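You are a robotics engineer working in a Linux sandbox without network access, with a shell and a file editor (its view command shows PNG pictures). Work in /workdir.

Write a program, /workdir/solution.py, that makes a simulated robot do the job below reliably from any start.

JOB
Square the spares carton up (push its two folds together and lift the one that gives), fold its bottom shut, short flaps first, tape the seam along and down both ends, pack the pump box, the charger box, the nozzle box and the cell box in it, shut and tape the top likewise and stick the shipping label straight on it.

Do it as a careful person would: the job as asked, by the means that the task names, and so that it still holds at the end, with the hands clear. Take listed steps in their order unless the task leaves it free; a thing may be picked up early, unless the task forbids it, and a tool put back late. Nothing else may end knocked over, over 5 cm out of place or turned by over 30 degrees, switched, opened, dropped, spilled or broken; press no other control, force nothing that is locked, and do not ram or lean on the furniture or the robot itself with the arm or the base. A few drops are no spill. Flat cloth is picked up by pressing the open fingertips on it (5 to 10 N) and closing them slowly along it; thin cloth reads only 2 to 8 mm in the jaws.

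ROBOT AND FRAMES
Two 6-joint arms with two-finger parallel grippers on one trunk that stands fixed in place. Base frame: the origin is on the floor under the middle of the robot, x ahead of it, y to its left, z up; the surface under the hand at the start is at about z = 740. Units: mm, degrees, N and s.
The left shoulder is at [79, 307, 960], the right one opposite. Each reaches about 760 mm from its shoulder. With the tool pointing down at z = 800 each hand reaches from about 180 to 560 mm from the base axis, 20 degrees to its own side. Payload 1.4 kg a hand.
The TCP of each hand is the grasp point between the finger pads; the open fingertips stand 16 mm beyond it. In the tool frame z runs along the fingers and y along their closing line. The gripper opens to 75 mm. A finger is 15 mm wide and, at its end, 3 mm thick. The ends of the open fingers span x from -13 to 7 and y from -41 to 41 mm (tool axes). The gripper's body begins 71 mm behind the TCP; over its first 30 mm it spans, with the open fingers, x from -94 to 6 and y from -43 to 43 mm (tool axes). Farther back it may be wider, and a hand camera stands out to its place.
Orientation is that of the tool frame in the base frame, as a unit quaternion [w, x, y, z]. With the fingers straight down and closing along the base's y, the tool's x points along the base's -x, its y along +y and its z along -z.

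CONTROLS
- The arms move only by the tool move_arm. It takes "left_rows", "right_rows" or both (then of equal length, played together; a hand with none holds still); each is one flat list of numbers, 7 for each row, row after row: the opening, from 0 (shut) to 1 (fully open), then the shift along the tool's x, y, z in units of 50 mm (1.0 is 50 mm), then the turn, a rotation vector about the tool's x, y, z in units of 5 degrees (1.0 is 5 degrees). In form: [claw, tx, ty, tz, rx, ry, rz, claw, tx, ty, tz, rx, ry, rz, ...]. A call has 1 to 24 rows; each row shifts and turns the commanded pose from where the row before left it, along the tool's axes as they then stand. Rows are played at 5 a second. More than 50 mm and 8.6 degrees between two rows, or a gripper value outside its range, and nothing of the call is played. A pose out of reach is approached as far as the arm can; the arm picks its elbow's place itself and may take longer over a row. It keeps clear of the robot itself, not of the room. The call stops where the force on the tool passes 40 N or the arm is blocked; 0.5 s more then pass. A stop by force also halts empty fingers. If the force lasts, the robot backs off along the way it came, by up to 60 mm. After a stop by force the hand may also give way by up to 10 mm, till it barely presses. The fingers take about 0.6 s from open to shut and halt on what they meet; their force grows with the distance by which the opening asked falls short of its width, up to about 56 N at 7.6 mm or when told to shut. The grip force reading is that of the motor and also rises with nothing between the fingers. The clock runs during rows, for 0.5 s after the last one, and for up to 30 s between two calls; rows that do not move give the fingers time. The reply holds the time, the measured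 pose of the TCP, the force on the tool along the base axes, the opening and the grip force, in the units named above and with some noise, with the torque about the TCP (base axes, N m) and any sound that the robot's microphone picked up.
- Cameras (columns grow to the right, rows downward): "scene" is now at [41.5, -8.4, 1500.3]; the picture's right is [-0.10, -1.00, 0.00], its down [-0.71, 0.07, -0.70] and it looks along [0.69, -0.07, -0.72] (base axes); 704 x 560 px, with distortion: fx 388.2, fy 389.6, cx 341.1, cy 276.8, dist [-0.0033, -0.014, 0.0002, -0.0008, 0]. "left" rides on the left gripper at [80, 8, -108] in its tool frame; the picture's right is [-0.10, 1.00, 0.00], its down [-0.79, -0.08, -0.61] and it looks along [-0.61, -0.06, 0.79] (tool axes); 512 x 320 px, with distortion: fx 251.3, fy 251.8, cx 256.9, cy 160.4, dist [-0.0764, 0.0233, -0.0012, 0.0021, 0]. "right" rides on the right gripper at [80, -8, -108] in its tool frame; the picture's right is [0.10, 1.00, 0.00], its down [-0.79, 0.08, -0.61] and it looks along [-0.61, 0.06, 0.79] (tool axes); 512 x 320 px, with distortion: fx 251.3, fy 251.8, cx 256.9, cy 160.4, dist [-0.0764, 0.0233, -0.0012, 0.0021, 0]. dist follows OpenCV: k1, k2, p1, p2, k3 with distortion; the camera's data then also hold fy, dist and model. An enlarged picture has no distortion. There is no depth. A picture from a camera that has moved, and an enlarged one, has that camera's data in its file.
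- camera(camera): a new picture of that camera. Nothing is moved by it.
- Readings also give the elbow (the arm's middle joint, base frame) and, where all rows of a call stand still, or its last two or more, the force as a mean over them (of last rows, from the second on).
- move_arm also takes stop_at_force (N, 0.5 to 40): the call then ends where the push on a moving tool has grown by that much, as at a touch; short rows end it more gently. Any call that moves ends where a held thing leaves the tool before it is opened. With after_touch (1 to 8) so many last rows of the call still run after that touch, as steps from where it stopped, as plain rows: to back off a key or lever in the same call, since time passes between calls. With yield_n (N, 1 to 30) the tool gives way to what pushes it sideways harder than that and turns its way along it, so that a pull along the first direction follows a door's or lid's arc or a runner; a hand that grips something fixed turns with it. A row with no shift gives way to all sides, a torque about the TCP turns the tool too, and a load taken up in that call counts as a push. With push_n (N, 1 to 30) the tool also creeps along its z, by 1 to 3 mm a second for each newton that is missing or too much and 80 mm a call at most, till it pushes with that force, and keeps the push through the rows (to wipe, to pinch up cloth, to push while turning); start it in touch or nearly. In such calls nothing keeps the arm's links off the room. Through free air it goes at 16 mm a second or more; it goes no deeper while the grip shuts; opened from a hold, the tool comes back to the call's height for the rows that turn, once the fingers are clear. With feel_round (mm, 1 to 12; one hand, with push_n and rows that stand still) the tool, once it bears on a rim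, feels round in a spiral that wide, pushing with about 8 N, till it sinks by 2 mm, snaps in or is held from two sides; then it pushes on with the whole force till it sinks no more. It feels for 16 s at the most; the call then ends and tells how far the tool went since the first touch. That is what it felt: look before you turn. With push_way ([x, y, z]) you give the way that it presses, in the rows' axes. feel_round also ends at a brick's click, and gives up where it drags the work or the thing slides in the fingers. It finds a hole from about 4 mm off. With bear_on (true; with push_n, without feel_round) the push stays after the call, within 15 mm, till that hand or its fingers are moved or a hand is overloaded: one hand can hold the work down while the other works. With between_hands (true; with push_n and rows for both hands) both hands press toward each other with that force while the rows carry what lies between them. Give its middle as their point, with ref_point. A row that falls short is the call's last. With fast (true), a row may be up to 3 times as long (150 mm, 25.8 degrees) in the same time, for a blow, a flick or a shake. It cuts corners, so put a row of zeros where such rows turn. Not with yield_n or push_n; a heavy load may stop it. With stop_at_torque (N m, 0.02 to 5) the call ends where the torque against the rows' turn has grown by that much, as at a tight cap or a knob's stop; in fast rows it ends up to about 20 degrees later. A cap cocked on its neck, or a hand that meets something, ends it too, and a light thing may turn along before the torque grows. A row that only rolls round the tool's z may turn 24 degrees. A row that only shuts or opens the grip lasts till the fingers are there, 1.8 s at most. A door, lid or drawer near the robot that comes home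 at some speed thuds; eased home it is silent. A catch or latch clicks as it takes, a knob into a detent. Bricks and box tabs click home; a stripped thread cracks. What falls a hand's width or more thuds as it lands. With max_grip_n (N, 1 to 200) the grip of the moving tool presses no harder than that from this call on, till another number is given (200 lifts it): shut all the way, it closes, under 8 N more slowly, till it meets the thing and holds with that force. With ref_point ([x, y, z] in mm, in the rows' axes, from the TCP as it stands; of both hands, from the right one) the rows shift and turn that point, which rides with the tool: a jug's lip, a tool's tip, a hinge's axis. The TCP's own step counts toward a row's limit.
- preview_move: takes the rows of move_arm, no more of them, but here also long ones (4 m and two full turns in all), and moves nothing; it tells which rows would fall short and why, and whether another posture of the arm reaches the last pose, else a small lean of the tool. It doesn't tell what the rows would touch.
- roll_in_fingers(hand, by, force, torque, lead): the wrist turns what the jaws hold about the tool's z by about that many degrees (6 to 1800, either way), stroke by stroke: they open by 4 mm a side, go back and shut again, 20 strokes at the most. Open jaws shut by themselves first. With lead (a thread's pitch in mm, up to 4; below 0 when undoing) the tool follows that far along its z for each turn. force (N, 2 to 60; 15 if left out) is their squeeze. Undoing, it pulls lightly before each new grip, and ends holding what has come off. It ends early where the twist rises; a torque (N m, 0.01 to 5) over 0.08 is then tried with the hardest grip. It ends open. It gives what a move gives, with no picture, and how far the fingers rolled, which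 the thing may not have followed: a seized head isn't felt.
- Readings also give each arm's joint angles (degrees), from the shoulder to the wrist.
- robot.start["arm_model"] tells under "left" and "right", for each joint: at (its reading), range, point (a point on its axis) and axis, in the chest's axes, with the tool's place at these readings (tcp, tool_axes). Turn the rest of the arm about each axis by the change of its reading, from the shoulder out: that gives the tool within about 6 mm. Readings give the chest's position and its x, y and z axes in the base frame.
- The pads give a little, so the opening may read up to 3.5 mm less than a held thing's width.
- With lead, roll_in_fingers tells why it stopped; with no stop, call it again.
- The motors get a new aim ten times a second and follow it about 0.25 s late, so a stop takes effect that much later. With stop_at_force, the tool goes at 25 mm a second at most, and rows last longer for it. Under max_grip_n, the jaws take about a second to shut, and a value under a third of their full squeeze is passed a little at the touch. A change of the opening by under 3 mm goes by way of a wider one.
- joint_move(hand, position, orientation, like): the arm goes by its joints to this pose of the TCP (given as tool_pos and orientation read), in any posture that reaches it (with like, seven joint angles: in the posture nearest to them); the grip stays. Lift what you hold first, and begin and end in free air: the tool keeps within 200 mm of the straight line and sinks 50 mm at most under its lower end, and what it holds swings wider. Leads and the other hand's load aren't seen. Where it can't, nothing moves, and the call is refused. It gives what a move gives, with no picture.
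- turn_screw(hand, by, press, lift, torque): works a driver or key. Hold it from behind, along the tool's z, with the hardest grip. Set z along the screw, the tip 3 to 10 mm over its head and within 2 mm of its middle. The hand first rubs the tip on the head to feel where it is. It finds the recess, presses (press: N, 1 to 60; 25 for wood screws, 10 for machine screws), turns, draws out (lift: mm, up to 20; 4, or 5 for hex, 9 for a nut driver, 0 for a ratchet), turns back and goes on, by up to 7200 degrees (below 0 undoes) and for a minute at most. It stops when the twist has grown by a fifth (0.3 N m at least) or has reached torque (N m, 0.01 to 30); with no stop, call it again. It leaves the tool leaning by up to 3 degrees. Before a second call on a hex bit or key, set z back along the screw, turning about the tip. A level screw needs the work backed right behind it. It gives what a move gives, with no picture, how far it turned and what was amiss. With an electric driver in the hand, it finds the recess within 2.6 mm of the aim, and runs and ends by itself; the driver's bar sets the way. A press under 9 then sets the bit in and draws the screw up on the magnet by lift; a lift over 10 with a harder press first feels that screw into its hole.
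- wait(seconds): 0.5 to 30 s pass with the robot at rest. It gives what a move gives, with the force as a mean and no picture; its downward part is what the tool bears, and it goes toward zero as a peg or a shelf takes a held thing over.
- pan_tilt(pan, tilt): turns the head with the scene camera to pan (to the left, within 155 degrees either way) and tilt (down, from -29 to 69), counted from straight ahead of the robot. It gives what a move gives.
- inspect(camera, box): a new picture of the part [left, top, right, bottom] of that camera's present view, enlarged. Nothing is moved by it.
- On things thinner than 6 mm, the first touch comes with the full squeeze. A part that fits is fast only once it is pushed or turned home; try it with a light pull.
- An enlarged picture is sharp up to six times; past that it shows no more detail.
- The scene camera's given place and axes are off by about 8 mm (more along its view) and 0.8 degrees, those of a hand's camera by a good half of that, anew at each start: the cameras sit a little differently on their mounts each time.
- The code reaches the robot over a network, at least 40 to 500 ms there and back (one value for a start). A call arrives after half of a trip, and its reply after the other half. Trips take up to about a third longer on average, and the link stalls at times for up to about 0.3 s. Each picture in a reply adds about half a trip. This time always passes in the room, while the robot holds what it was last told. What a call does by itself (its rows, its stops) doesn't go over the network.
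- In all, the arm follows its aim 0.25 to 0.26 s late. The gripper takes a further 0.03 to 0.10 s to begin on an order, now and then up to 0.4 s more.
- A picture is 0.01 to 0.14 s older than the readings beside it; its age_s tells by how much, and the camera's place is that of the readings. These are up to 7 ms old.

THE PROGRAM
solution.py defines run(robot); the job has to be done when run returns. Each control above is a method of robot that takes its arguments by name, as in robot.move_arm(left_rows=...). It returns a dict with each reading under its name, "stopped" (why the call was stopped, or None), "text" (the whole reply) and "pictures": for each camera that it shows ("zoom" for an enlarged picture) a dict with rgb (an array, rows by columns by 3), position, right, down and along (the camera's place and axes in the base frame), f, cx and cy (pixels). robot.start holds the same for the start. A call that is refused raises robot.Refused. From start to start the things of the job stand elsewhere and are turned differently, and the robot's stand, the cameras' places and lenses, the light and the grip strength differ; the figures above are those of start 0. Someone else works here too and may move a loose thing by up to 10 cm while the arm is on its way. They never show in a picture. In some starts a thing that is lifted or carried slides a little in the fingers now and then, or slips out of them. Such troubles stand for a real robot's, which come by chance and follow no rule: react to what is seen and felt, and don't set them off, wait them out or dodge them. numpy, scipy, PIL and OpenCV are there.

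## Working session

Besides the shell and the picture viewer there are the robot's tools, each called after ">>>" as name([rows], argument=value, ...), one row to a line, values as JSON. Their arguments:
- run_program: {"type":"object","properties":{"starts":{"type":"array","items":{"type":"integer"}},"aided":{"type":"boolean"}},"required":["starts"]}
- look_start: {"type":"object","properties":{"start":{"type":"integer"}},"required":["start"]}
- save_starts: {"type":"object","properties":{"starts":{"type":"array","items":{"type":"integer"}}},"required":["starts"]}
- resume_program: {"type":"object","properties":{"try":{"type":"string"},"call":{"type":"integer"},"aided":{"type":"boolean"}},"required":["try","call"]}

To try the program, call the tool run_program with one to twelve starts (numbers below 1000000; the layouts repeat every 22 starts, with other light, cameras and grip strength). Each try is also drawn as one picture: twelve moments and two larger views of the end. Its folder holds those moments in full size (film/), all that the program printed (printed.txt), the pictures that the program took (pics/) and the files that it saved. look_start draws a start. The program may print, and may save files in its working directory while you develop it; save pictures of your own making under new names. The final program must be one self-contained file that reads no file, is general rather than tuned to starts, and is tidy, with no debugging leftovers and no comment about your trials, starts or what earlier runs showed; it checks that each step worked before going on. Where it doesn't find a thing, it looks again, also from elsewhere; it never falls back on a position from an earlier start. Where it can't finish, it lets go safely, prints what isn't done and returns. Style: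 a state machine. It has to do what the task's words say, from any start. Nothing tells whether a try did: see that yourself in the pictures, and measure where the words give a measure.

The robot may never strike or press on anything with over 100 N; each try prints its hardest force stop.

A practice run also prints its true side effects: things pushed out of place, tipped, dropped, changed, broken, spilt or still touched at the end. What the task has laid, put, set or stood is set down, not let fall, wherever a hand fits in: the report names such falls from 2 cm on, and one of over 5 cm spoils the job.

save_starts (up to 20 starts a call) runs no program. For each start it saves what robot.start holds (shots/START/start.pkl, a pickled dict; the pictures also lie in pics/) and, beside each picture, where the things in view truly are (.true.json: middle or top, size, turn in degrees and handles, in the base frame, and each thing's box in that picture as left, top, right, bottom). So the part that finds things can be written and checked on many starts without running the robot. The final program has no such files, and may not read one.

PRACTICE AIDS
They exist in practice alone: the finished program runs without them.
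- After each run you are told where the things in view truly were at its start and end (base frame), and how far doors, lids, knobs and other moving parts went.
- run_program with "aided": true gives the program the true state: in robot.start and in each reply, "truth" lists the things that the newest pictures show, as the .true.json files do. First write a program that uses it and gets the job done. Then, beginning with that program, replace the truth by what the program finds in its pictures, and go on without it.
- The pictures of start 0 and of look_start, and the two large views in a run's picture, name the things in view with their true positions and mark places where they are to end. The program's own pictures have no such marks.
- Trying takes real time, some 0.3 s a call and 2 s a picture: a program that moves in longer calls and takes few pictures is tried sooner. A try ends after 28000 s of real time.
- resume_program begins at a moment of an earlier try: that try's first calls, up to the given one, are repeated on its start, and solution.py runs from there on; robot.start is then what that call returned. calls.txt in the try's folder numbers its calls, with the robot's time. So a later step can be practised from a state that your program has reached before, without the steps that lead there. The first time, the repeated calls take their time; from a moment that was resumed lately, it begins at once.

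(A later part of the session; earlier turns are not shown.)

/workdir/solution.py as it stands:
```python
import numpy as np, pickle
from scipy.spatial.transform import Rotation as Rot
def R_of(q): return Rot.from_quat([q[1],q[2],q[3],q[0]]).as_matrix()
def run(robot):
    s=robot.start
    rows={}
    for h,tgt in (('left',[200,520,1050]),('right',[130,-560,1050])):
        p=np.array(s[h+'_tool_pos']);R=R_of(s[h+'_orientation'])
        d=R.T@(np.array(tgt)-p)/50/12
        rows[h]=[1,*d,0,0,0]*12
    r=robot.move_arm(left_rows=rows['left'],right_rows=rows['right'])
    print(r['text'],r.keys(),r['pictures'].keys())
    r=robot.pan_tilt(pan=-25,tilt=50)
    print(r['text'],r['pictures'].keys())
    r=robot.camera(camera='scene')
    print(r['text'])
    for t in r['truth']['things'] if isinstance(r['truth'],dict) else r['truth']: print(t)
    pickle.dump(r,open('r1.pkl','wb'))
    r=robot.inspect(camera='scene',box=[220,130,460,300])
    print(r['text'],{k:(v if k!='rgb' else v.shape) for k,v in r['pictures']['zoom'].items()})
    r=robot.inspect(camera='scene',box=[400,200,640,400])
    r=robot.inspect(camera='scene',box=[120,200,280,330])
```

>>> run_program(starts=[0], aided=true)

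```text
start 0: the program ran to its end; ended at 4 s after 6 calls; force stops 0; side effects: none; picture: runs/004_start0/film.png
truly, at the start (base frame, mm): spares carton middle [475.0, -250.0, 742.0], turned -90.0 degrees; pump box middle [453.0, 39.0, 757.0], turned 179.0 degrees; spares carton inside top [430.0, -250.0, 828.0], turned -90.0 degrees; charger box middle [632.0, 42.0, 757.0], turned -110.0 degrees; nozzle box middle [601.0, -76.0, 754.0], turned -162.0 degrees; cell box middle [438.0, -69.0, 751.0], turned 41.0 degrees; shipping label middle [715.0, -40.0, 815.0], turned -90.0 degrees; folded teal t-shirt middle [357.0, 296.0, 769.0], turned -89.0 degrees; spares carton left bottom flap middle [385.0, -215.0, 749.0], turned to 0.0 degrees (shut 90.0, open 0.0); spares carton front bottom flap middle [381.0, -250.0, 742.0], turned to 0.0 degrees (shut 90.0, open 0.0); folded teal t-shirt middle [365.0, 287.0, 749.0], turned -91.0 degrees; spares carton left wall middle [475.0, -215.0, 749.0], turned to 2.0 degrees (shut 90.0, open 0.0); spares carton back bottom flap middle [381.0, -420.0, 752.0], turned to 0.0 degrees (shut 90.0, open 0.0); spares carton back wall middle [475.0, -420.0, 752.0], turned to 178.0 degrees (shut 90.0, open 0.0); spares carton left top flap middle [565.0, -215.0, 749.0], turned to 0.0 degrees (shut 90.0, open 0.0); spares carton front top flap middle [569.0, -250.0, 742.0], turned to 0.0 degrees (shut 90.0, open 0.0)
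truly, at the end (base frame, mm): spares carton middle [475.0, -250.0, 742.0], turned -90.0 degrees; pump box middle [453.0, 39.0, 757.0], turned 179.0 degrees; spares carton inside top [430.0, -250.0, 828.0], turned -90.0 degrees; charger box middle [632.0, 42.0, 757.0], turned -110.0 degrees; nozzle box middle [601.0, -76.0, 754.0], turned -162.0 degrees; cell box middle [438.0, -69.0, 751.0], turned 41.0 degrees; shipping label middle [715.0, -40.0, 815.0], turned -90.0 degrees; folded teal t-shirt middle [357.0, 296.0, 769.0], turned -89.0 degrees; spares carton back bottom flap middle [381.0, -420.0, 752.0], turned to 0.0 degrees (shut 90.0, open 0.0); spares carton right bottom flap middle [385.0, -455.0, 745.0], turned to -0.0 degrees (shut 90.0, open 0.0); folded teal t-shirt middle [365.0, 287.0, 749.0], turned -91.0 degrees; spares carton back wall middle [475.0, -420.0, 752.0], turned to 178.0 degrees (shut 90.0, open 0.0); spares carton front bottom flap middle [381.0, -250.0, 742.0], turned to 0.0 degrees (shut 90.0, open 0.0); spares carton left bottom flap middle [385.0, -215.0, 749.0], turned to 0.0 degrees (shut 90.0, open 0.0)
truly, parts that move: spares carton left bottom flap turns from 90 (shut) to 0 (open) degrees: 0 at the start, 0 to 0 on the way, 0 at the end; spares carton front bottom flap turns from 90 (shut) to 0 (open) degrees: 0 at the start, 0 to 0 on the way, 0 at the end; spares carton left wall turns from 90 (shut) to 0 (open) degrees: 2 at the start, 2 to 2 on the way, 2 at the end; spares carton back bottom flap turns from 90 (shut) to 0 (open) degrees: 0 at the start, 0 to 0 on the way, 0 at the end; spares carton back wall turns from 90 (shut) to 0 (open) degrees: 178 at the start, 178 to 178 on the way, 178 at the end; spares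 carton left top flap turns from 90 (shut) to 0 (open) degrees: 0 at the start, 0 to 0 on the way, 0 at the end; spares carton front top flap turns from 90 (shut) to 0 (open) degrees: 0 at the start, 0 to 0 on the way, 0 at the end; spares carton right bottom flap turns from 90 (shut) to 0 (open) degrees: -0 at the start, -0 to -0 on the way, -0 at the end
, 1.0, 0.0], [0.0, 0.0, 1.0]]
head pan, tilt: [-25.0, 50.0] dict_keys([])
taken
{'name': 'spares carton', 'centre': [475.0, -250.0, 742.0], 'size': [240.0, 101.0, 4.0], 'yaw': -90.0, 'tilt': 0, 'foot_top_z': [740.0, 743.0]}
{'name': 'pump box', 'centre': [453.0, 39.0, 757.0], 'size': [105.0, 36.0, 34.0], 'yaw': 179.0, 'tilt': 0, 'foot_top_z': [740.0, 774.0]}
{'name': 'spares carton inside', 'top': [430.0, -250.0, 828.0], 'size': [228.0, 158.0], 'yaw': -90.0}
{'name': 'charger box', 'centre': [632.0, 42.0, 757.0], 'size': [85.0, 46.0, 34.0], 'yaw': -110.0, 'tilt': 0, 'foot_top_z': [740.0, 774.0]}
{'name': 'nozzle box', 'centre': [601.0, -76.0, 754.0], 'size': [70.0, 44.0, 28.0], 'yaw': -162.0, 'tilt': 0, 'foot_top_z': [740.0, 768.0]}
{'name': 'cell box', 'centre': [438.0, -69.0, 751.0], 'size': [60.0, 36.0, 22.0], 'yaw': 41.0, 'tilt': 0, 'foot_top_z': [740.0, 762.0]}
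{'name': 'shipping label', 'centre': [715.0, -40.0, 815.0], 'size': [76.0, 114.0, 0.0], 'yaw': -90.0, 'tilt': 0, 'foot_top_z': [814.0, 816.0]}
{'name': 'folded teal t-shirt', 'centre': [357.0, 296.0, 769.0], 'size': [286.0, 372.0, 20.0], 'yaw': -89.0, 'tilt': 0, 'foot_top_z': [756.0, 781.0]}
{'name': 'spares carton back bottom flap', 'centre': [381.0, -420.0, 752.0], 'handles': [[346.0, -459.0, 752.0]], 'moves': 'turns', 'axis': [0.0, -1.0, 0.0], 'pivot': [424.0, -420.0, 752.0], 'now': 0.0, 'shut_open': [90.0, 0.0]}
{'name': 'folded teal t-shirt', 'centre': [365.0, 287.0, 749.0], 'size': [286.0, 372.0, 20.0], 'yaw': -91.0, 'tilt': 0, 'foot_top_z': [736.0, 762.0]}
{'name': 'spares carton back wall', 'centre': [475.0, -420.0, 752.0], 'moves': 'turns', 'axis': [-1.0, 0.0, 0.0], 'pivot': [475.0, -540.0, 750.0], 'now': 178.0, 'shut_open': [90.0, 0.0]}
{'name': 'spares carton front bottom flap', 'centre': [381.0, -250.0, 742.0], 'handles': [[346.0, -211.0, 742.0]], 'moves': 'turns', 'axis': [0.0, 1.0, 0.0], 'pivot': [424.0, -250.0, 742.0], 'now': 0.0, 'shut_open': [90.0, 0.0]}
{'name': 'spares carton left bottom flap', 'centre': [385.0, -215.0, 749.0], 'handles': [[350.0, -242.0, 750.0]], 'moves': 'turns', 'axis': [0.0, -1.0, 0.03], 'pivot': [428.0, -215.0, 749.0], 'now': 0.0, 'shut_open': [90.0, 0.0]}
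2.93 times; it has an f, cx and cy of its own {'position': array([  29.9,  -35.5, 1494.2]), 'right': array([-0.4235, -0.9059,  0.    ]), 'down': array([-0.6935,  0.3242, -0.6433]), 'along': array([ 0.5828, -0.2725, -0.7656]), 'f': 1136.6, 'cx': 354.9, 'cy': 462.3, 'age_s': 0.098, 'rgb': (563, 704, 3)}
```

```bash
cd /workdir; ls -R runs/004_start0; cat runs/004_start0/calls.txt | cut -c1-200; head -40 runs/004_start0/printed.txt
```

```text
runs/004_start0:
calls.txt
film
film.png
pics
printed.txt
r1.pkl
solution.py

runs/004_start0/film:
00_0s.png
01_0s.png
02_0s.png
03_4s.png
04_4s.png
05_4s.png
06_4s.png
07_4s.png
08_4s.png
09_4s.png
10_4s.png
11_4s.png

runs/004_start0/pics:
000_left.json
000_left.png
000_right.json
000_right.png
000_scene.json
000_scene.png
003_scene.json
003_scene.png
004_zoom.json
004_zoom.png
005_zoom.json
005_zoom.png
006_zoom.json
006_zoom.png
1 2.4 s move_arm
2 3.7 s pan_tilt
3 3.8 s camera
4 3.9 s inspect
5 4.1 s inspect
6 4.2 s inspect
t: 2.4
left_tool_pos: [225.2, 491.3, 1034.8]
left_orientation: [-0.003, 0.001, 1.0, 0.007]
left_contact_force: [-1.1, -1.5, -1.9]
left_wrist_torque: [0.05, 0.0, 0.02]
left_grip_width: 75.0
left_grasp_force: 0.1
left_joint angles: [-42.0, 3.3, 0.0, 88.7, 87.7, 90.8, -42.0]
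left_elbow: [85.9, 323.9, 1223.9]
right_tool_pos: [180.9, -470.4, 1032.2]
right_orientation: [-0.005, 0.001, 1.0, -0.004]
right_contact_force: [2.0, -2.3, 1.7]
right_wrist_torque: [0.03, 0.04, 0.07]
right_grip_width: 75.0
right_grasp_force: 0.1
right_joint angles: [-45.4, -6.4, 0.0, 98.8, 87.7, 90.8, -45.3]
right_elbow: [53.0, -293.0, 1222.2]
right hand out of reach, approached as far as the arm can: row 9 (row 9: joint 4 at its end (1 is at the shoulder); short by 11.0 mm and 0.0 degrees)
left joints allow a turn about the tool's z of: [60.0, -20.0]
right joints allow a turn about the tool's z of: [130.0, -20.0]
chest position: [-0.1, -0.1, 960.0]
chest axes: [[1.0, 0.0, 0.0], [0.0, 1.0, 0.0], [0.0, 0.0, 1.0]]
head pan, tilt: [-5.5, 45.9] dict_keys(['stopped', 'text', 't', 'left_tool_pos', 'left_orientation', 'left_contact_force', 'left_wrist_torque', 'left_grip_width', 'left_grasp_force', 'left_joint angles', 'left_elbow', 'right_tool_pos', 'right_orientation', 'right_contact_force', 'right_wrist_torque', 'right_grip_width', 'right_grasp_force', 'right_joint angles', 'right_elbow', 'right hand out of reach, approached as far as the arm can', "left joints allow a turn about the tool's z of", "right joints allow a turn about the tool's z of", 'chest position', 'chest axes', 'head pan, tilt', 'truth', 'pictures']) dict_keys([])
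t: 3.7
left_tool_pos: [225.5, 491.4, 1034.7]
left_orientation: [-0.002, 0.0, 1.0, 0.007]
left_contact_force: [0.3, -0.5, -1.0]
left_wrist_torque: [0.05, 0.04, 0.05]
left_grip_width: 75.0
left_grasp_force: 0.1
left_joint angles: [-42.0, 3.3, 0.0, 88.7, 87.6, 90.8, -42.0]
left_elbow: [85.9, 323.9, 1223.9]
right_tool_pos: [180.9, -470.3, 1032.1]
right_orientation: [-0.005, 0.002, 1.0, -0.003]
right_contact_force: [0.0, 0.3, -0.1]
right_wrist_torque: [-0.04, 0.02, -0.02]
right_grip_width: 75.0
right_grasp_force: 0.0
right_joint angles: [-45.5, -6.4, 0.0, 98.8, 87.7, 90.7, -45.3]
right_elbow: [53.0, -293.0, 1222.2]
```

View /workdir/runs/004_start0/film.png

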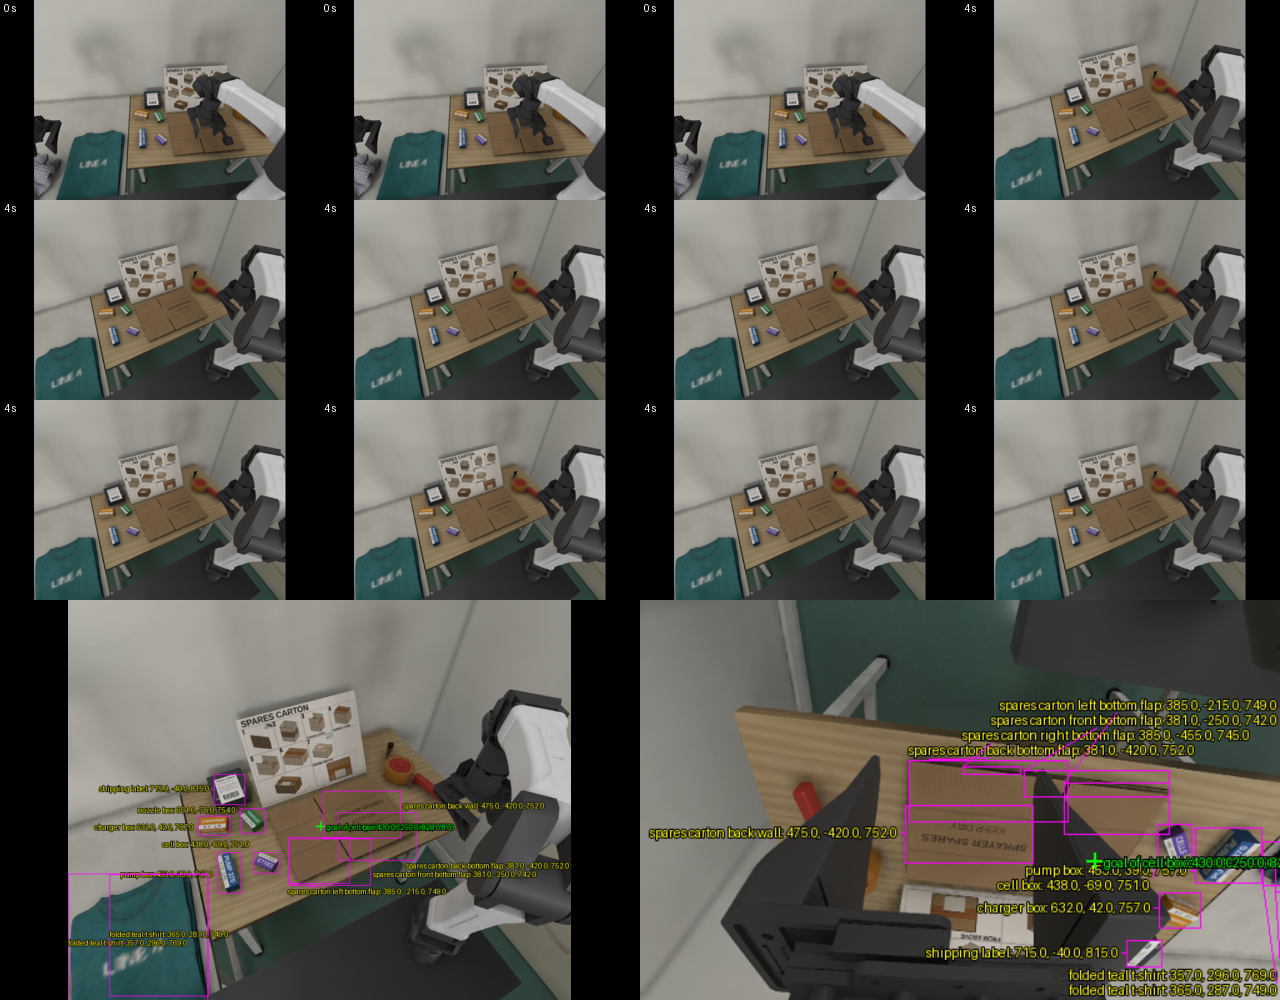

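View /workdir/runs/004_start0/pics/004_zoom.png

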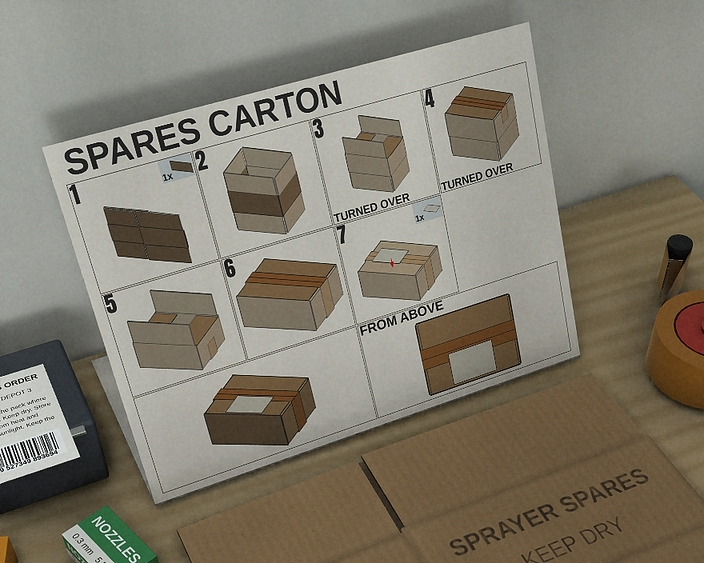

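View /workdir/runs/004_start0/pics/005_zoom.png

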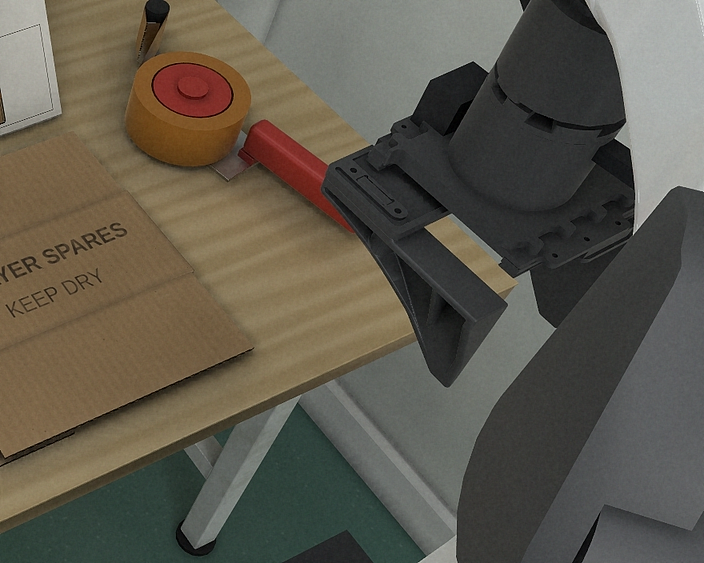

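View /workdir/runs/004_start0/pics/006_zoom.png

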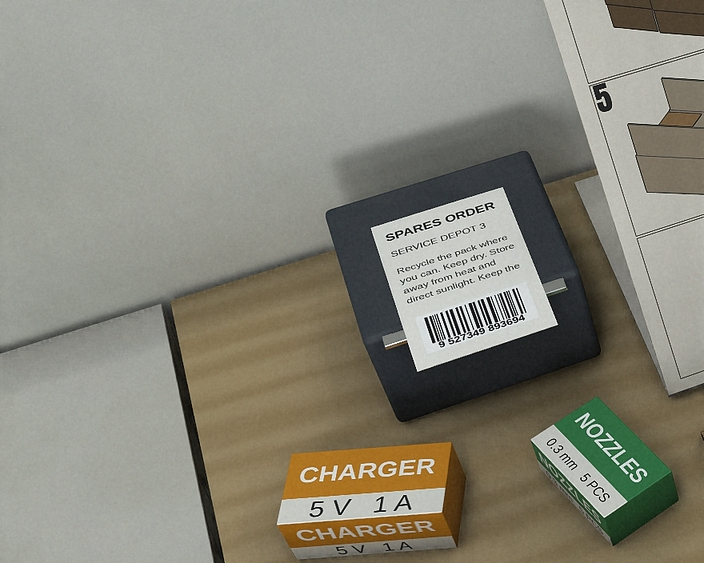

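```bash
mkdir -p /workdir/dev; cd /workdir/dev; cat > k0.py <<'EOF'
import pickle,numpy as np
from scipy.spatial.transform import Rotation as Rot
np.set_printoptions(precision=2,suppress=True,linewidth=150)
for st in (0,1,5):
  s=pickle.load(open(f'../shots/{st}/start.pkl','rb'))
  for h in ('left','right'):
    m=s['arm_model'][h]
    P=np.array(m['point']);A=np.array(m['axis'],float);tcp=np.array(m['tcp']);T=np.array(m['tool_axes'])
    tgt=[0,0,0,90,0,90,0]
    for i in range(7):
        if i==2: continue
        R=Rot.from_rotvec(A[i]/np.linalg.norm(A[i])*np.radians(tgt[i]-m['at'][i])).as_matrix()
        o=P[i].copy()
        P[i+1:]=(P[i+1:]-o)@R.T+o;A[i+1:]=A[i+1:]@R.T;tcp=R@(tcp-o)+o;T=T@R.T
    print(st,h);print(np.c_[P,A]);print(tcp,T.ravel())
EOF
python3 k0.py | head -40
```

```text
0 left
[[ 60.   300.   -40.9    0.     0.    -1.  ]
 [ 80.03 299.92   0.     0.     1.     0.  ]
 [ 80.03 299.92   0.     0.     0.     0.  ]
 [ 80.   299.99 263.95   0.     1.     0.  ]
 [325.01 299.9  323.96   0.     1.     0.  ]
 [398.96 299.97 363.39  -0.     0.     1.  ]
 [434.31 299.98 323.9   -1.     0.    -0.  ]]
[565.29 300.01 279.92] [-0.  0. -1.  0.  1.  0.  1. -0.  0.]
0 right
[[  60.   -300.    -40.9     0.      0.      1.  ]
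 [  80.04 -299.97   -0.      0.      1.      0.  ]
 [  80.04 -299.97   -0.      0.      0.      0.  ]
 [  80.03 -299.98  264.02    0.      1.     -0.  ]
 [ 325.03 -299.96  323.96    0.      1.     -0.  ]
 [ 399.04 -300.02  363.38   -0.      0.     -1.  ]
 [ 434.33 -300.03  323.93    1.      0.     -0.  ]]
[ 565.27 -299.99  279.94] [-0. -0. -1. -0.  1. -0.  1.  0. -0.]
1 left
[[ 60.   300.   -40.9    0.     0.    -1.  ]
 [ 79.97 299.96   0.     0.     1.     0.  ]
 [ 79.97 299.96   0.     0.     0.     0.  ]
 [ 80.02 299.99 264.     0.     1.    -0.  ]
 [325.02 299.98 324.01   0.     1.     0.  ]
 [399.02 300.02 363.44  -0.     0.     1.  ]
 [434.33 299.95 323.95  -1.     0.    -0.  ]]
[565.3  299.94 279.99] [ 0. -0. -1.  0.  1. -0.  1. -0.  0.]
1 right
[[  60.   -300.    -40.9     0.      0.      1.  ]
 [  79.95 -299.98    0.      0.      1.      0.  ]
 [  79.95 -299.98    0.      0.      0.      0.  ]
 [  79.98 -299.95  264.03    0.      1.      0.  ]
 [ 324.99 -300.02  324.03    0.      1.      0.  ]
 [ 399.   -300.08  363.54   -0.      0.     -1.  ]
 [ 434.29 -300.    324.06    1.      0.      0.  ]]
[ 565.28 -299.99  280.02] [ 0.  0. -1. -0.  1.  0.  1.  0.  0.]
5 left
[[ 60.   300.   -40.9    0.     0.    -1.  ]
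 [ 79.98 299.97  -0.    -0.     1.     0.  ]
 [ 79.98 299.97  -0.     0.     0.     0.  ]
```

```bash
cd /workdir/dev; cat > lib0.py <<'EOF'
import math, pickle
import cv2
import numpy as np
from scipy.spatial.transform import Rotation as Rot
np.set_printoptions(precision=1,suppress=True,linewidth=170)
SIDE={'left':1,'right':-1}
LO=np.array([-148,-88,2,-88,2,-118.]);HI=np.array([173,118,175,88,178,118.])
R0=np.array([[0,0,1],[0,1,0],[-1,0,0.]])
DOWN=np.diag([-1.,1,-1])
def V(*a): return np.array(a,float)
def unit(v): return np.asarray(v,float)/np.linalg.norm(v)
def rot(axis,deg): return Rot.from_rotvec(unit(axis)*math.radians(deg)).as_matrix()
def rx(d): return rot([1,0,0],d)
def ry(d): return rot([0,1,0],d)
def rz(d): return rot([0,0,1],d)
def R_of(q): return Rot.from_quat([q[1],q[2],q[3],q[0]]).as_matrix()
def q_of(R):
    q=Rot.from_matrix(R).as_quat();return [float(q[3]),float(q[0]),float(q[1]),float(q[2])]
def rv(R): return np.degrees(Rot.from_matrix(R).as_rotvec())
def from_rv(v): return Rot.from_rotvec(np.radians(v)).as_matrix()
def frame(z,x=None,y=None):
    z=unit(z)
    if x is not None:
        x=np.asarray(x,float);x=unit(x-z*(x@z));return np.c_[x,np.cross(z,x),z]
    y=np.asarray(y,float);y=unit(y-z*(y@z));return np.c_[np.cross(y,z),y,z]
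L1=264.;L2=math.hypot(245,60);A2=math.degrees(math.atan2(60,245))
def fk(h,q,pts=False):
    s=-SIDE[h]
    R=rz(s*q[0]);p=V(60,300*SIDE[h],960)+R@V(20,0,0);P=[p]
    R=R@ry(q[1]);p=p+R@V(0,0,264);P.append(p)
    R=R@ry(q[2]-90);p=p+R@V(245,0,60);P.append(p)
    R=R@ry(q[3]);p=p+R@V(74,0,0);P.append(p)
    R=R@rz(-s*(q[4]-90))@rx(s*q[5]);p=p+R@V(166.3,0,-44);P.append(p)
    return (p,R@R0,np.array(P)) if pts else (p,R@R0)
def ik(h,p,R):
    s=-SIDE[h]
    w=p-166.3*R[:,2]-44*R[:,0]-V(60,300*SIDE[h],960)
    a=math.degrees(math.atan2(w[1],w[0]))
    M=rz(-a)@R@R0.T
    psi=math.degrees(math.asin(max(-1,min(1,M[1,0]))))
    phi=math.degrees(math.atan2(-M[2,0],M[0,0]))
    rho=math.degrees(math.atan2(-M[1,2],M[1,1]))
    r=math.hypot(w[0],w[1])-20-74*math.cos(math.radians(phi));z=w[2]+74*math.sin(math.radians(phi))
    d=math.hypot(r,z)
    if d>L1+L2-0.5 or d<30: return None
    q2=math.degrees(math.atan2(r,z)-math.acos((L1*L1+d*d-L2*L2)/(2*L1*d)))
    q3=180-math.degrees(math.acos((L1*L1+L2*L2-d*d)/(2*L1*L2)))+A2
    q4=(phi-q2-(q3-90)+180)%360-180
    return V(s*a,q2,q3,q4,90-s*psi,s*rho)
def margin(h,p,R):
    q=ik(h,p,R)
    if q is None: return -99.
    return float(min((q-LO).min(),(HI-q).min(),q[2]-A2-12))
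class Cam:
    def __init__(s,d):
        s.rgb=d.get('rgb');s.p=np.array(d['position'],float)
        M=np.c_[d['right'],d['down'],d['along']];u,_,vt=np.linalg.svd(M);s.R=u@vt
        s.K=np.array([[d['f'],0,d['cx']],[0,d.get('fy',d['f']),d['cy']],[0,0,1.]]);s.dist=np.array(d.get('dist',[0]*5),float)
    def px(s,P):
        c=(np.atleast_2d(P)-s.p)@s.R
        return cv2.projectPoints(c.astype(float),np.zeros(3),np.zeros(3),s.K,s.dist)[0].reshape(-1,2)
    def ray(s,uv):
        n=cv2.undistortPoints(np.array(uv,float).reshape(-1,1,2),s.K,s.dist).reshape(-1,2)
        return np.c_[n,np.ones(len(n))]@s.R.T
    def at(s,uv,z):
        d=s.ray(uv);return s.p+d*((z-s.p[2])/d[:,2])[:,None]
def load_cam(path):
    import json
    d=json.load(open(path+'.json'));d['rgb']=cv2.imread(path+'.png')[:,:,::-1].copy();return Cam(d)
class Bot:
    def __init__(s,robot,cmd=None,claw=None):
        s.r=robot;s.last=robot.start;s.log=[]
        s.cmd=cmd or {h:s.pose(h) for h in SIDE}
        s.claw=claw or {h:(1.0 if s.last[h+'_grip_width']>70 else 0.0) for h in SIDE}
        s.truth={}
        s.note(robot.start)
    def note(s,r):
        if 'left_tool_pos' in r: s.last=r
        if 'truth' in r:
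            T=r['truth'];T=T['things'] if isinstance(T,dict) else T
            for t in T: s.truth[t['name']]=t
        s.log.append({k:v for k,v in r.items() if k not in('pictures',)})
        return r
    def pose(s,h): return np.array(s.last[h+'_tool_pos'],float),R_of(s.last[h+'_orientation'])
    def q(s,h): return np.delete(np.array(s.last[h+'_joint angles'],float),2)
    def force(s,h): return np.array(s.last[h+'_contact_force'])
    def show(s,tag='',hands=SIDE):
        for h in hands:
            p,R=s.pose(h);c,C=s.cmd[h]
            print(f"{tag} t{s.last['t']} {h[0]} p",p,'e',p-c,rv(R@C.T),'F',s.force(h),'w',s.last[h+'_grip_width'],s.last['stopped'] or '')
        for k,v in s.last.items():
            if 'reach' in k or 'sound' in k or 'heard' in k: print('   ',k,v)
    def rows(s,h,path):
        p,R=s.cmd[h];out=[]
        for P,Q,c in path:
            out.append([float(c),*map(float,R.T@(P-p)/50),*map(float,rv(R.T@Q)/5)]);p,R=P,Q
        return out
    def play(s,paths,**kw):
        n=len(next(iter(paths.values())))
        for i in range(0,n,24):
            a={h+'_rows':sum(s.rows(h,pt[i:i+24]),[]) for h,pt in paths.items()}
            r=s.note(s.r.move_arm(**a,**kw))
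            for h,pt in paths.items():
                P,Q,c=pt[i:i+24][-1];s.cmd[h]=(P,Q);s.claw[h]=c
                if r['stopped']: s.cmd[h]=s.pose(h)
            if r['stopped']: break
        return r
    def line(s,h,p=None,R=None,claw=None,n=None,step=30,turn=7):
        a,A=s.cmd[h];p=a if p is None else np.asarray(p,float);R=A if R is None else R
        w=rv(R@A.T);c=s.claw[h] if claw is None else claw
        n=n or max(1,math.ceil(np.linalg.norm(p-a)/step),math.ceil(np.linalg.norm(w)/turn))
        return [(a+(p-a)*k/n,from_rv(w*k/n)@A,c) for k in range(1,n+1)]
    def go(s,h,p=None,R=None,claw=None,step=30,turn=7,hold=2,**kw):
        pt=s.line(h,p,R,claw,step=step,turn=turn)
        return s.play({h:pt+[pt[-1]]*hold},**kw)
    def go2(s,L,Rr,step=30,turn=7,hold=2,**kw):
        n=max(len(s.line('left',*L,step=step,turn=turn)),len(s.line('right',*Rr,step=step,turn=turn)))
        a=s.line('left',*L,n=n);b=s.line('right',*Rr,n=n)
        return s.play({'left':a+[a[-1]]*hold,'right':b+[b[-1]]*hold},**kw)
    def jpath(s,h,p,R,claw=None,dq=5):
        q0=ik(h,*s.cmd[h]);q1=ik(h,np.asarray(p,float),R);c=s.claw[h] if claw is None else claw
        n=max(1,math.ceil(np.abs(q1-q0).max()/dq))
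        while True:
            pt=[(*fk(h,q0+(q1-q0)*k/n),c) for k in range(1,n+1)]
            rows=np.array(s.rows(h,pt))
            if np.linalg.norm(rows[:,1:4],axis=1).max()<0.9 and np.linalg.norm(rows[:,4:],axis=1).max()<1.65: return pt
            n+=1
    def jgo(s,h,p,R,claw=None,hold=2):
        pt=s.jpath(h,p,R,claw);return s.play({h:pt+[pt[-1]]*hold})
    def cam(s,name): return Cam(s.note(s.r.camera(camera=name))['pictures'][name])
    def zoom(s,name,box): return Cam(s.note(s.r.inspect(camera=name,box=[int(b) for b in box]))['pictures']['zoom'])
    def head(s,pan,tilt): return s.note(s.r.pan_tilt(pan=float(pan),tilt=float(tilt)))
    def wait(s,t): return s.note(s.r.wait(seconds=t))
    def save(s): pickle.dump(dict(log=s.log,cmd=s.cmd,claw=s.claw),open('log.pkl','wb'))
EOF
python3 -c "
from lib0 import *
s=pickle.load(open('../shots/0/start.pkl','rb'))
for h in SIDE:
    q=np.delete(s[h+'_joint angles'],2);p,R=fk(h,q);print(p,s[h+'_tool_pos'],ik(h,p,R),q)
    q=V(20,30,80,-20,50,40);print(ik(h,*fk(h,q)))
c=load_cam('../runs/004_start0/pics/005_zoom')
print(c.at([[193,87],[157,8]],795),c.at([[255,128],[350,200]],780),c.at([[228,180],[412,335],[130,70]],740))
c=load_cam('../runs/004_start0/pics/004_zoom')
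print(c.at([[158,502],[580,357],[95,358]],740))
c=load_cam('../runs/004_start0/pics/006_zoom')
print(c.at([[372,226],[503,187],[557,325],[417,372]],815),c.at([[400,420],[600,355]],740))
"

```

```text
[297.  406.1 994.4] [297.2, 406.3, 994.4] [-20.4   6.   95.   78.8  90.5 -20.4] [-20.4   6.   95.   78.8  90.5 -20.4]
[ 20.  30.  80. -20.  50.  40.]
[ 316.1 -235.5  994. ] [316.4, -235.6, 994.3] [12.   7.8 93.1 79.3 89.8 12.1] [12.   7.8 93.1 79.3 89.8 12.1]
[ 20.  30.  80. -20.  50.  40.]
[[ 567.9 -644.3  795. ]
 [ 677.3 -681.7  795. ]] [[ 510.3 -675.7  780. ]
 [ 404.8 -694.2  780. ]] [[ 493.3 -645.   740. ]
 [ 288.3 -674.8  740. ]
 [ 658.2 -649.2  740. ]]
[[ 634.7 -135.2  740. ]
 [ 631.5 -550.3  740. ]
 [ 823.3 -137.   740. ]]
[[756.9 -11.2 815. ]
 [756.  -85.3 815. ]
 [643.1 -84.  815. ]
 [642.8  -9.5 815. ]] [[ 680.2   10.   740. ]
 [ 678.2 -105.5  740. ]]
```

```bash
cd /workdir/dev; cat >> lib0.py <<'EOF'
def look_pose(h,eye,target,up=-12):
    """tool pose whose camera stands at eye and sees target in the upper picture"""
    sy=SIDE[h];cp=V(80,8*sy,-108);al=unit([-0.61,-0.06*sy,0.79]);dn=unit([-0.79,-0.08*sy,-0.61])
    v=unit(al+dn*math.tan(math.radians(up)));d=unit(np.asarray(target,float)-eye)
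    A=frame(v,y=[0,1,0]);best=None
    for k in range(0,360,10):
        B=frame(d,x=[0.3,0.2,0.9])@rz(k);R=B@A.T;p=eye-R@cp
        m=min(margin(h,p,R),30)+min(p[2]-830,0)*0.5
        if best is None or m>best[0]: best=(m,p,R)
    return best
EOF
cat > e1.py <<'EOF'
def run(robot):
    b=Bot(robot)
    g=V(570,-655,775)
    b.head(-40,50)
    for eye in ([520,-640,1040],[570,-430,930],[400,-520,960],[640,-480,980],[480,-800,980]):
        m,p,R=look_pose('right',V(*eye),g)
        print(m,p)
        if m<1: continue
        b.jgo('right',p,R);b.show('look',['right'])
        c=b.cam('right');u=c.px(g)[0]
        b.zoom('right',[max(0,u[0]-120),max(0,u[1]-90),u[0]+120,u[1]+70])
    b.jgo('right',V(250,-250,1000),DOWN);b.show('',['right'])
    c=b.cam('scene');u=c.px(g)[0]
    b.zoom('scene',[u[0]-55,u[1]-45,u[0]+55,u[1]+45])
    print(b.truth.keys())
EOF
cat > mk.sh <<'EOF'
#!/bin/bash
cd /workdir/dev; cat lib0.py "$@" > ../solution.py; python3 -m py_compile ../solution.py
EOF
chmod +x mk.sh; ./mk.sh e1.py; python3 -c "
from lib0 import *
for eye in ([520,-640,1040],[570,-430,930],[400,-520,960],[640,-480,980],[480,-800,980]):
  print(look_pose('right',V(*eye),V(570,-655,775))[:2])"
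```

```text
(16.037999796989396, array([ 547.4, -622.1,  909.4]))
(30.0, array([ 561.8, -552.5,  874.8]))
(30.0, array([ 492.1, -561.2,  870.9]))
(-2.599649761001416, array([ 587.1, -571.3,  896.4]))
(-25.13094559568941, array([ 512.7, -707.7,  887.6]))
```

>>> run_program(starts=[0], aided=true)

```text
start 0: the program ran to its end; ended at 31 s after 16 calls; force stops 0; side effects: none; picture: runs/005_start0/film.png
truly, at the start (base frame, mm): spares carton middle [475.0, -250.0, 742.0], turned -90.0 degrees; pump box middle [453.0, 39.0, 757.0], turned 179.0 degrees; spares carton inside top [430.0, -250.0, 828.0], turned -90.0 degrees; charger box middle [632.0, 42.0, 757.0], turned -110.0 degrees; nozzle box middle [601.0, -76.0, 754.0], turned -162.0 degrees; cell box middle [438.0, -69.0, 751.0], turned 41.0 degrees; shipping label middle [715.0, -40.0, 815.0], turned -90.0 degrees; folded teal t-shirt middle [357.0, 296.0, 769.0], turned -89.0 degrees; spares carton left bottom flap middle [385.0, -215.0, 749.0], turned to 0.0 degrees (shut 90.0, open 0.0); spares carton front bottom flap middle [381.0, -250.0, 742.0], turned to 0.0 degrees (shut 90.0, open 0.0); folded teal t-shirt middle [365.0, 287.0, 749.0], turned -91.0 degrees; spares carton left wall middle [475.0, -215.0, 749.0], turned to 2.0 degrees (shut 90.0, open 0.0); spares carton back bottom flap middle [381.0, -420.0, 752.0], turned to 0.0 degrees (shut 90.0, open 0.0); spares carton back wall middle [475.0, -420.0, 752.0], turned to 178.0 degrees (shut 90.0, open 0.0); spares carton left top flap middle [565.0, -215.0, 749.0], turned to 0.0 degrees (shut 90.0, open 0.0); spares carton front top flap middle [569.0, -250.0, 742.0], turned to 0.0 degrees (shut 90.0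, open 0.0)
truly, at the end (base frame, mm): spares carton middle [475.0, -250.0, 742.0], turned -90.0 degrees; pump box middle [453.0, 39.0, 757.0], turned 179.0 degrees; spares carton inside top [430.0, -250.0, 828.0], turned -90.0 degrees; charger box middle [632.0, 42.0, 757.0], turned -110.0 degrees; nozzle box middle [601.0, -76.0, 754.0], turned -162.0 degrees; cell box middle [438.0, -69.0, 751.0], turned 41.0 degrees; shipping label middle [715.0, -40.0, 815.0], turned -90.0 degrees; folded teal t-shirt middle [357.0, 296.0, 769.0], turned -89.0 degrees; folded teal t-shirt middle [365.0, 287.0, 749.0], turned -91.0 degrees; spares carton left bottom flap middle [385.0, -215.0, 749.0], turned to 0.0 degrees (shut 90.0, open 0.0); spares carton front bottom flap middle [381.0, -250.0, 742.0], turned to 0.0 degrees (shut 90.0, open 0.0); spares carton back bottom flap middle [381.0, -420.0, 752.0], turned to 0.0 degrees (shut 90.0, open 0.0); spares carton left wall middle [475.0, -215.0, 749.0], turned to 2.0 degrees (shut 90.0, open 0.0); spares carton back wall middle [475.0, -420.0, 752.0], turned to 178.0 degrees (shut 90.0, open 0.0); spares carton left top flap middle [565.0, -215.0, 749.0], turned to 0.0 degrees (shut 90.0, open 0.0); spares carton front top flap middle [569.0, -250.0, 742.0], turned to 0.0 degrees (shut 90.0, open 0.0)
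truly, parts that move: spares carton left bottom flap turns from 90 (shut) to 0 (open) degrees: 0 at the start, 0 to 0 on the way, 0 at the end; spares carton front bottom flap turns from 90 (shut) to 0 (open) degrees: 0 at the start, 0 to 0 on the way, 0 at the end; spares carton left wall turns from 90 (shut) to 0 (open) degrees: 2 at the start, 2 to 2 on the way, 2 at the end; spares carton back bottom flap turns from 90 (shut) to 0 (open) degrees: 0 at the start, 0 to 0 on the way, 0 at the end; spares carton back wall turns from 90 (shut) to 0 (open) degrees: 178 at the start, 178 to 178 on the way, 178 at the end; spares carton left top flap turns from 90 (shut) to 0 (open) degrees: 0 at the start, 0 to 0 on the way, 0 at the end; spares carton front top flap turns from 90 (shut) to 0 (open) degrees: 0 at the start, 0 to 0 on the way, 0 at the end; spares carton back top flap turns from 90 (shut) to 0 (open) degrees: 0 at the start, 0 to 0 on the way, 0 at the end
16.037999796989396 [ 547.4 -622.1  909.4]
look t7.7 r p [ 546.6 -620.5  911.5] e [-0.8  1.6  2.1] [ 0.1 -0.1  0. ] F [-1.6  1.6 -0.2] w 75.0 
30.0 [ 561.8 -552.5  874.8]
look t17.2 r p [ 561.9 -551.3  872.2] e [ 0.1  1.2 -2.6] [0.  0.4 0.7] F [ 3.  -1.9  1. ] w 75.0 
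30.0 [ 492.1 -561.2  870.9]
look t25.4 r p [ 492.  -561.8  868.7] e [-0.1 -0.6 -2.2] [0.5 0.3 0. ] F [ 2.1 -0.3 -1.4] w 75.0 
-2.599649761001416 [ 587.1 -571.3  896.4]
-25.13094559568941 [ 512.7 -707.7  887.6]
 t30.3 r p [ 250.  -251.1  999.7] e [ 0.  -1.1 -0.3] [-0.2  0.2  0.2] F [ 0.6 -0.1 -0.1] w 75.0 
dict_keys(['spares carton', 'pump box', 'spares carton inside', 'charger box', 'nozzle box', 'cell box', 'shipping label', 'folded teal t-shirt', 'spares carton left bottom flap', 'spares carton front bottom flap', 'spares carton left wall', 'spares carton back bottom flap', 'spares carton back wall', 'spares carton left top flap', 'spares carton front top flap', 'red tape gun', 'spares carton back top flap', 'carton leaflet', 'spares carton right top flap', 'spares carton right bottom flap'])
```

```bash
cd /workdir/dev; cat > mont.py <<'EOF'
import sys,glob,cv2,numpy as np
def mont(files,out,cols=2,w=704):
    ims=[]
    for f in files:
        im=cv2.imread(f);im=cv2.resize(im,(w,int(im.shape[0]*w/im.shape[1])),interpolation=cv2.INTER_AREA)
        cv2.putText(im,f.split('/')[-1][:-4],(4,16),0,0.55,(0,255,255),2);ims.append(im)
    rows=[]
    for i in range(0,len(ims),cols):
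        r=ims[i:i+cols];H=max(a.shape[0] for a in r)
        r=[np.pad(a,((0,H-a.shape[0]),(0,0),(0,0))) for a in r]
        while len(r)<cols:r.append(r[0]*0)
        rows.append(np.hstack(r))
    cv2.imwrite(out,np.vstack(rows))
if __name__=='__main__':
    mont(sys.argv[3:],'/tmp/m.png',int(sys.argv[1]),int(sys.argv[2]))
EOF
python3 mont.py 2 704 ../runs/005_start0/pics/*zoom.png; cat ../runs/005_start0/calls.txt
```

```text
1 1.5 s pan_tilt
2 6.9 s move_arm
3 7.7 s move_arm
4 7.8 s camera
5 7.9 s inspect
6 13.6 s move_arm
7 17.2 s move_arm
8 17.2 s camera
9 17.4 s inspect
10 22.8 s move_arm
11 25.4 s move_arm
12 25.5 s camera
13 25.6 s inspect
14 30.3 s move_arm
15 30.3 s camera
16 30.5 s inspect
```

View /tmp/m.png

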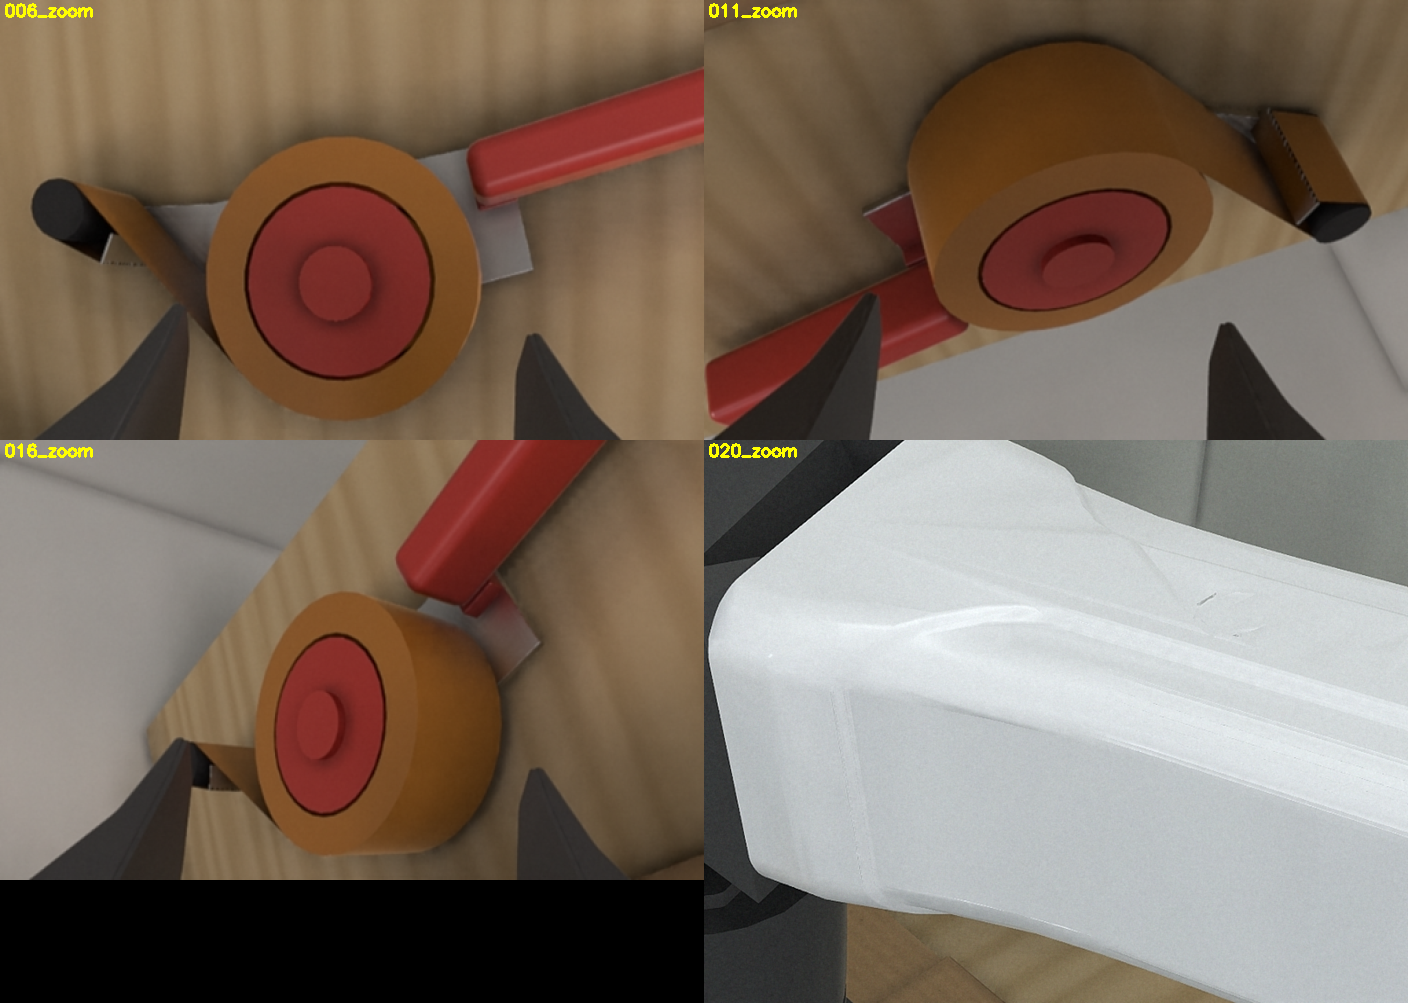

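```bash
cd /workdir/dev; cat > e1.py <<'EOF'
def run(robot):
    b=Bot(robot)
    b.head(-40,50)
    for eye,g in (([570,-640,1040],[560,-660,775]),([640,-640,990],[660,-675,790]),([650,-480,930],[660,-675,770]),([450,-670,1040],[450,-680,775])):
        g=V(*g)
        m,p,R=look_pose('right',V(*eye),g)
        if m<1: continue
        b.jgo('right',p,R)
        c=b.cam('right');u=c.px(g)[0]
        if g[0]>600: b.zoom('right',[max(0,u[0]-45),max(0,u[1]-35),u[0]+45,u[1]+35])
    b.jgo('right',V(150,-450,1000),DOWN)
    b.head(-45,45)
    c=b.cam('scene');u=c.px(V(560,-660,775))[0]
    b.zoom('scene',[u[0]-65,u[1]-50,u[0]+65,u[1]+50])
    for k in ('red tape gun','carton leaflet','spares carton right top flap','spares carton back top flap','spares carton right bottom flap'): print(b.truth.get(k))
EOF
./mk.sh e1.py; python3 -c "
from lib0 import *
for eye,g in (([570,-640,1040],[560,-660,775]),([640,-640,990],[660,-675,790]),([650,-480,930],[660,-675,770]),([450,-670,1040],[450,-680,775])):
  print(look_pose('right',V(*eye),V(*g))[:2])"
```

```text
(-4.833458783018088, array([ 559.8, -625.2,  906.6]))
(-27.609632690052877, array([ 639.7, -641.6,  855.4]))
(18.417807552908656, array([ 637.5, -594.2,  859.7]))
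(18.9723750288733, array([ 456.8, -650.5,  906.9]))
```

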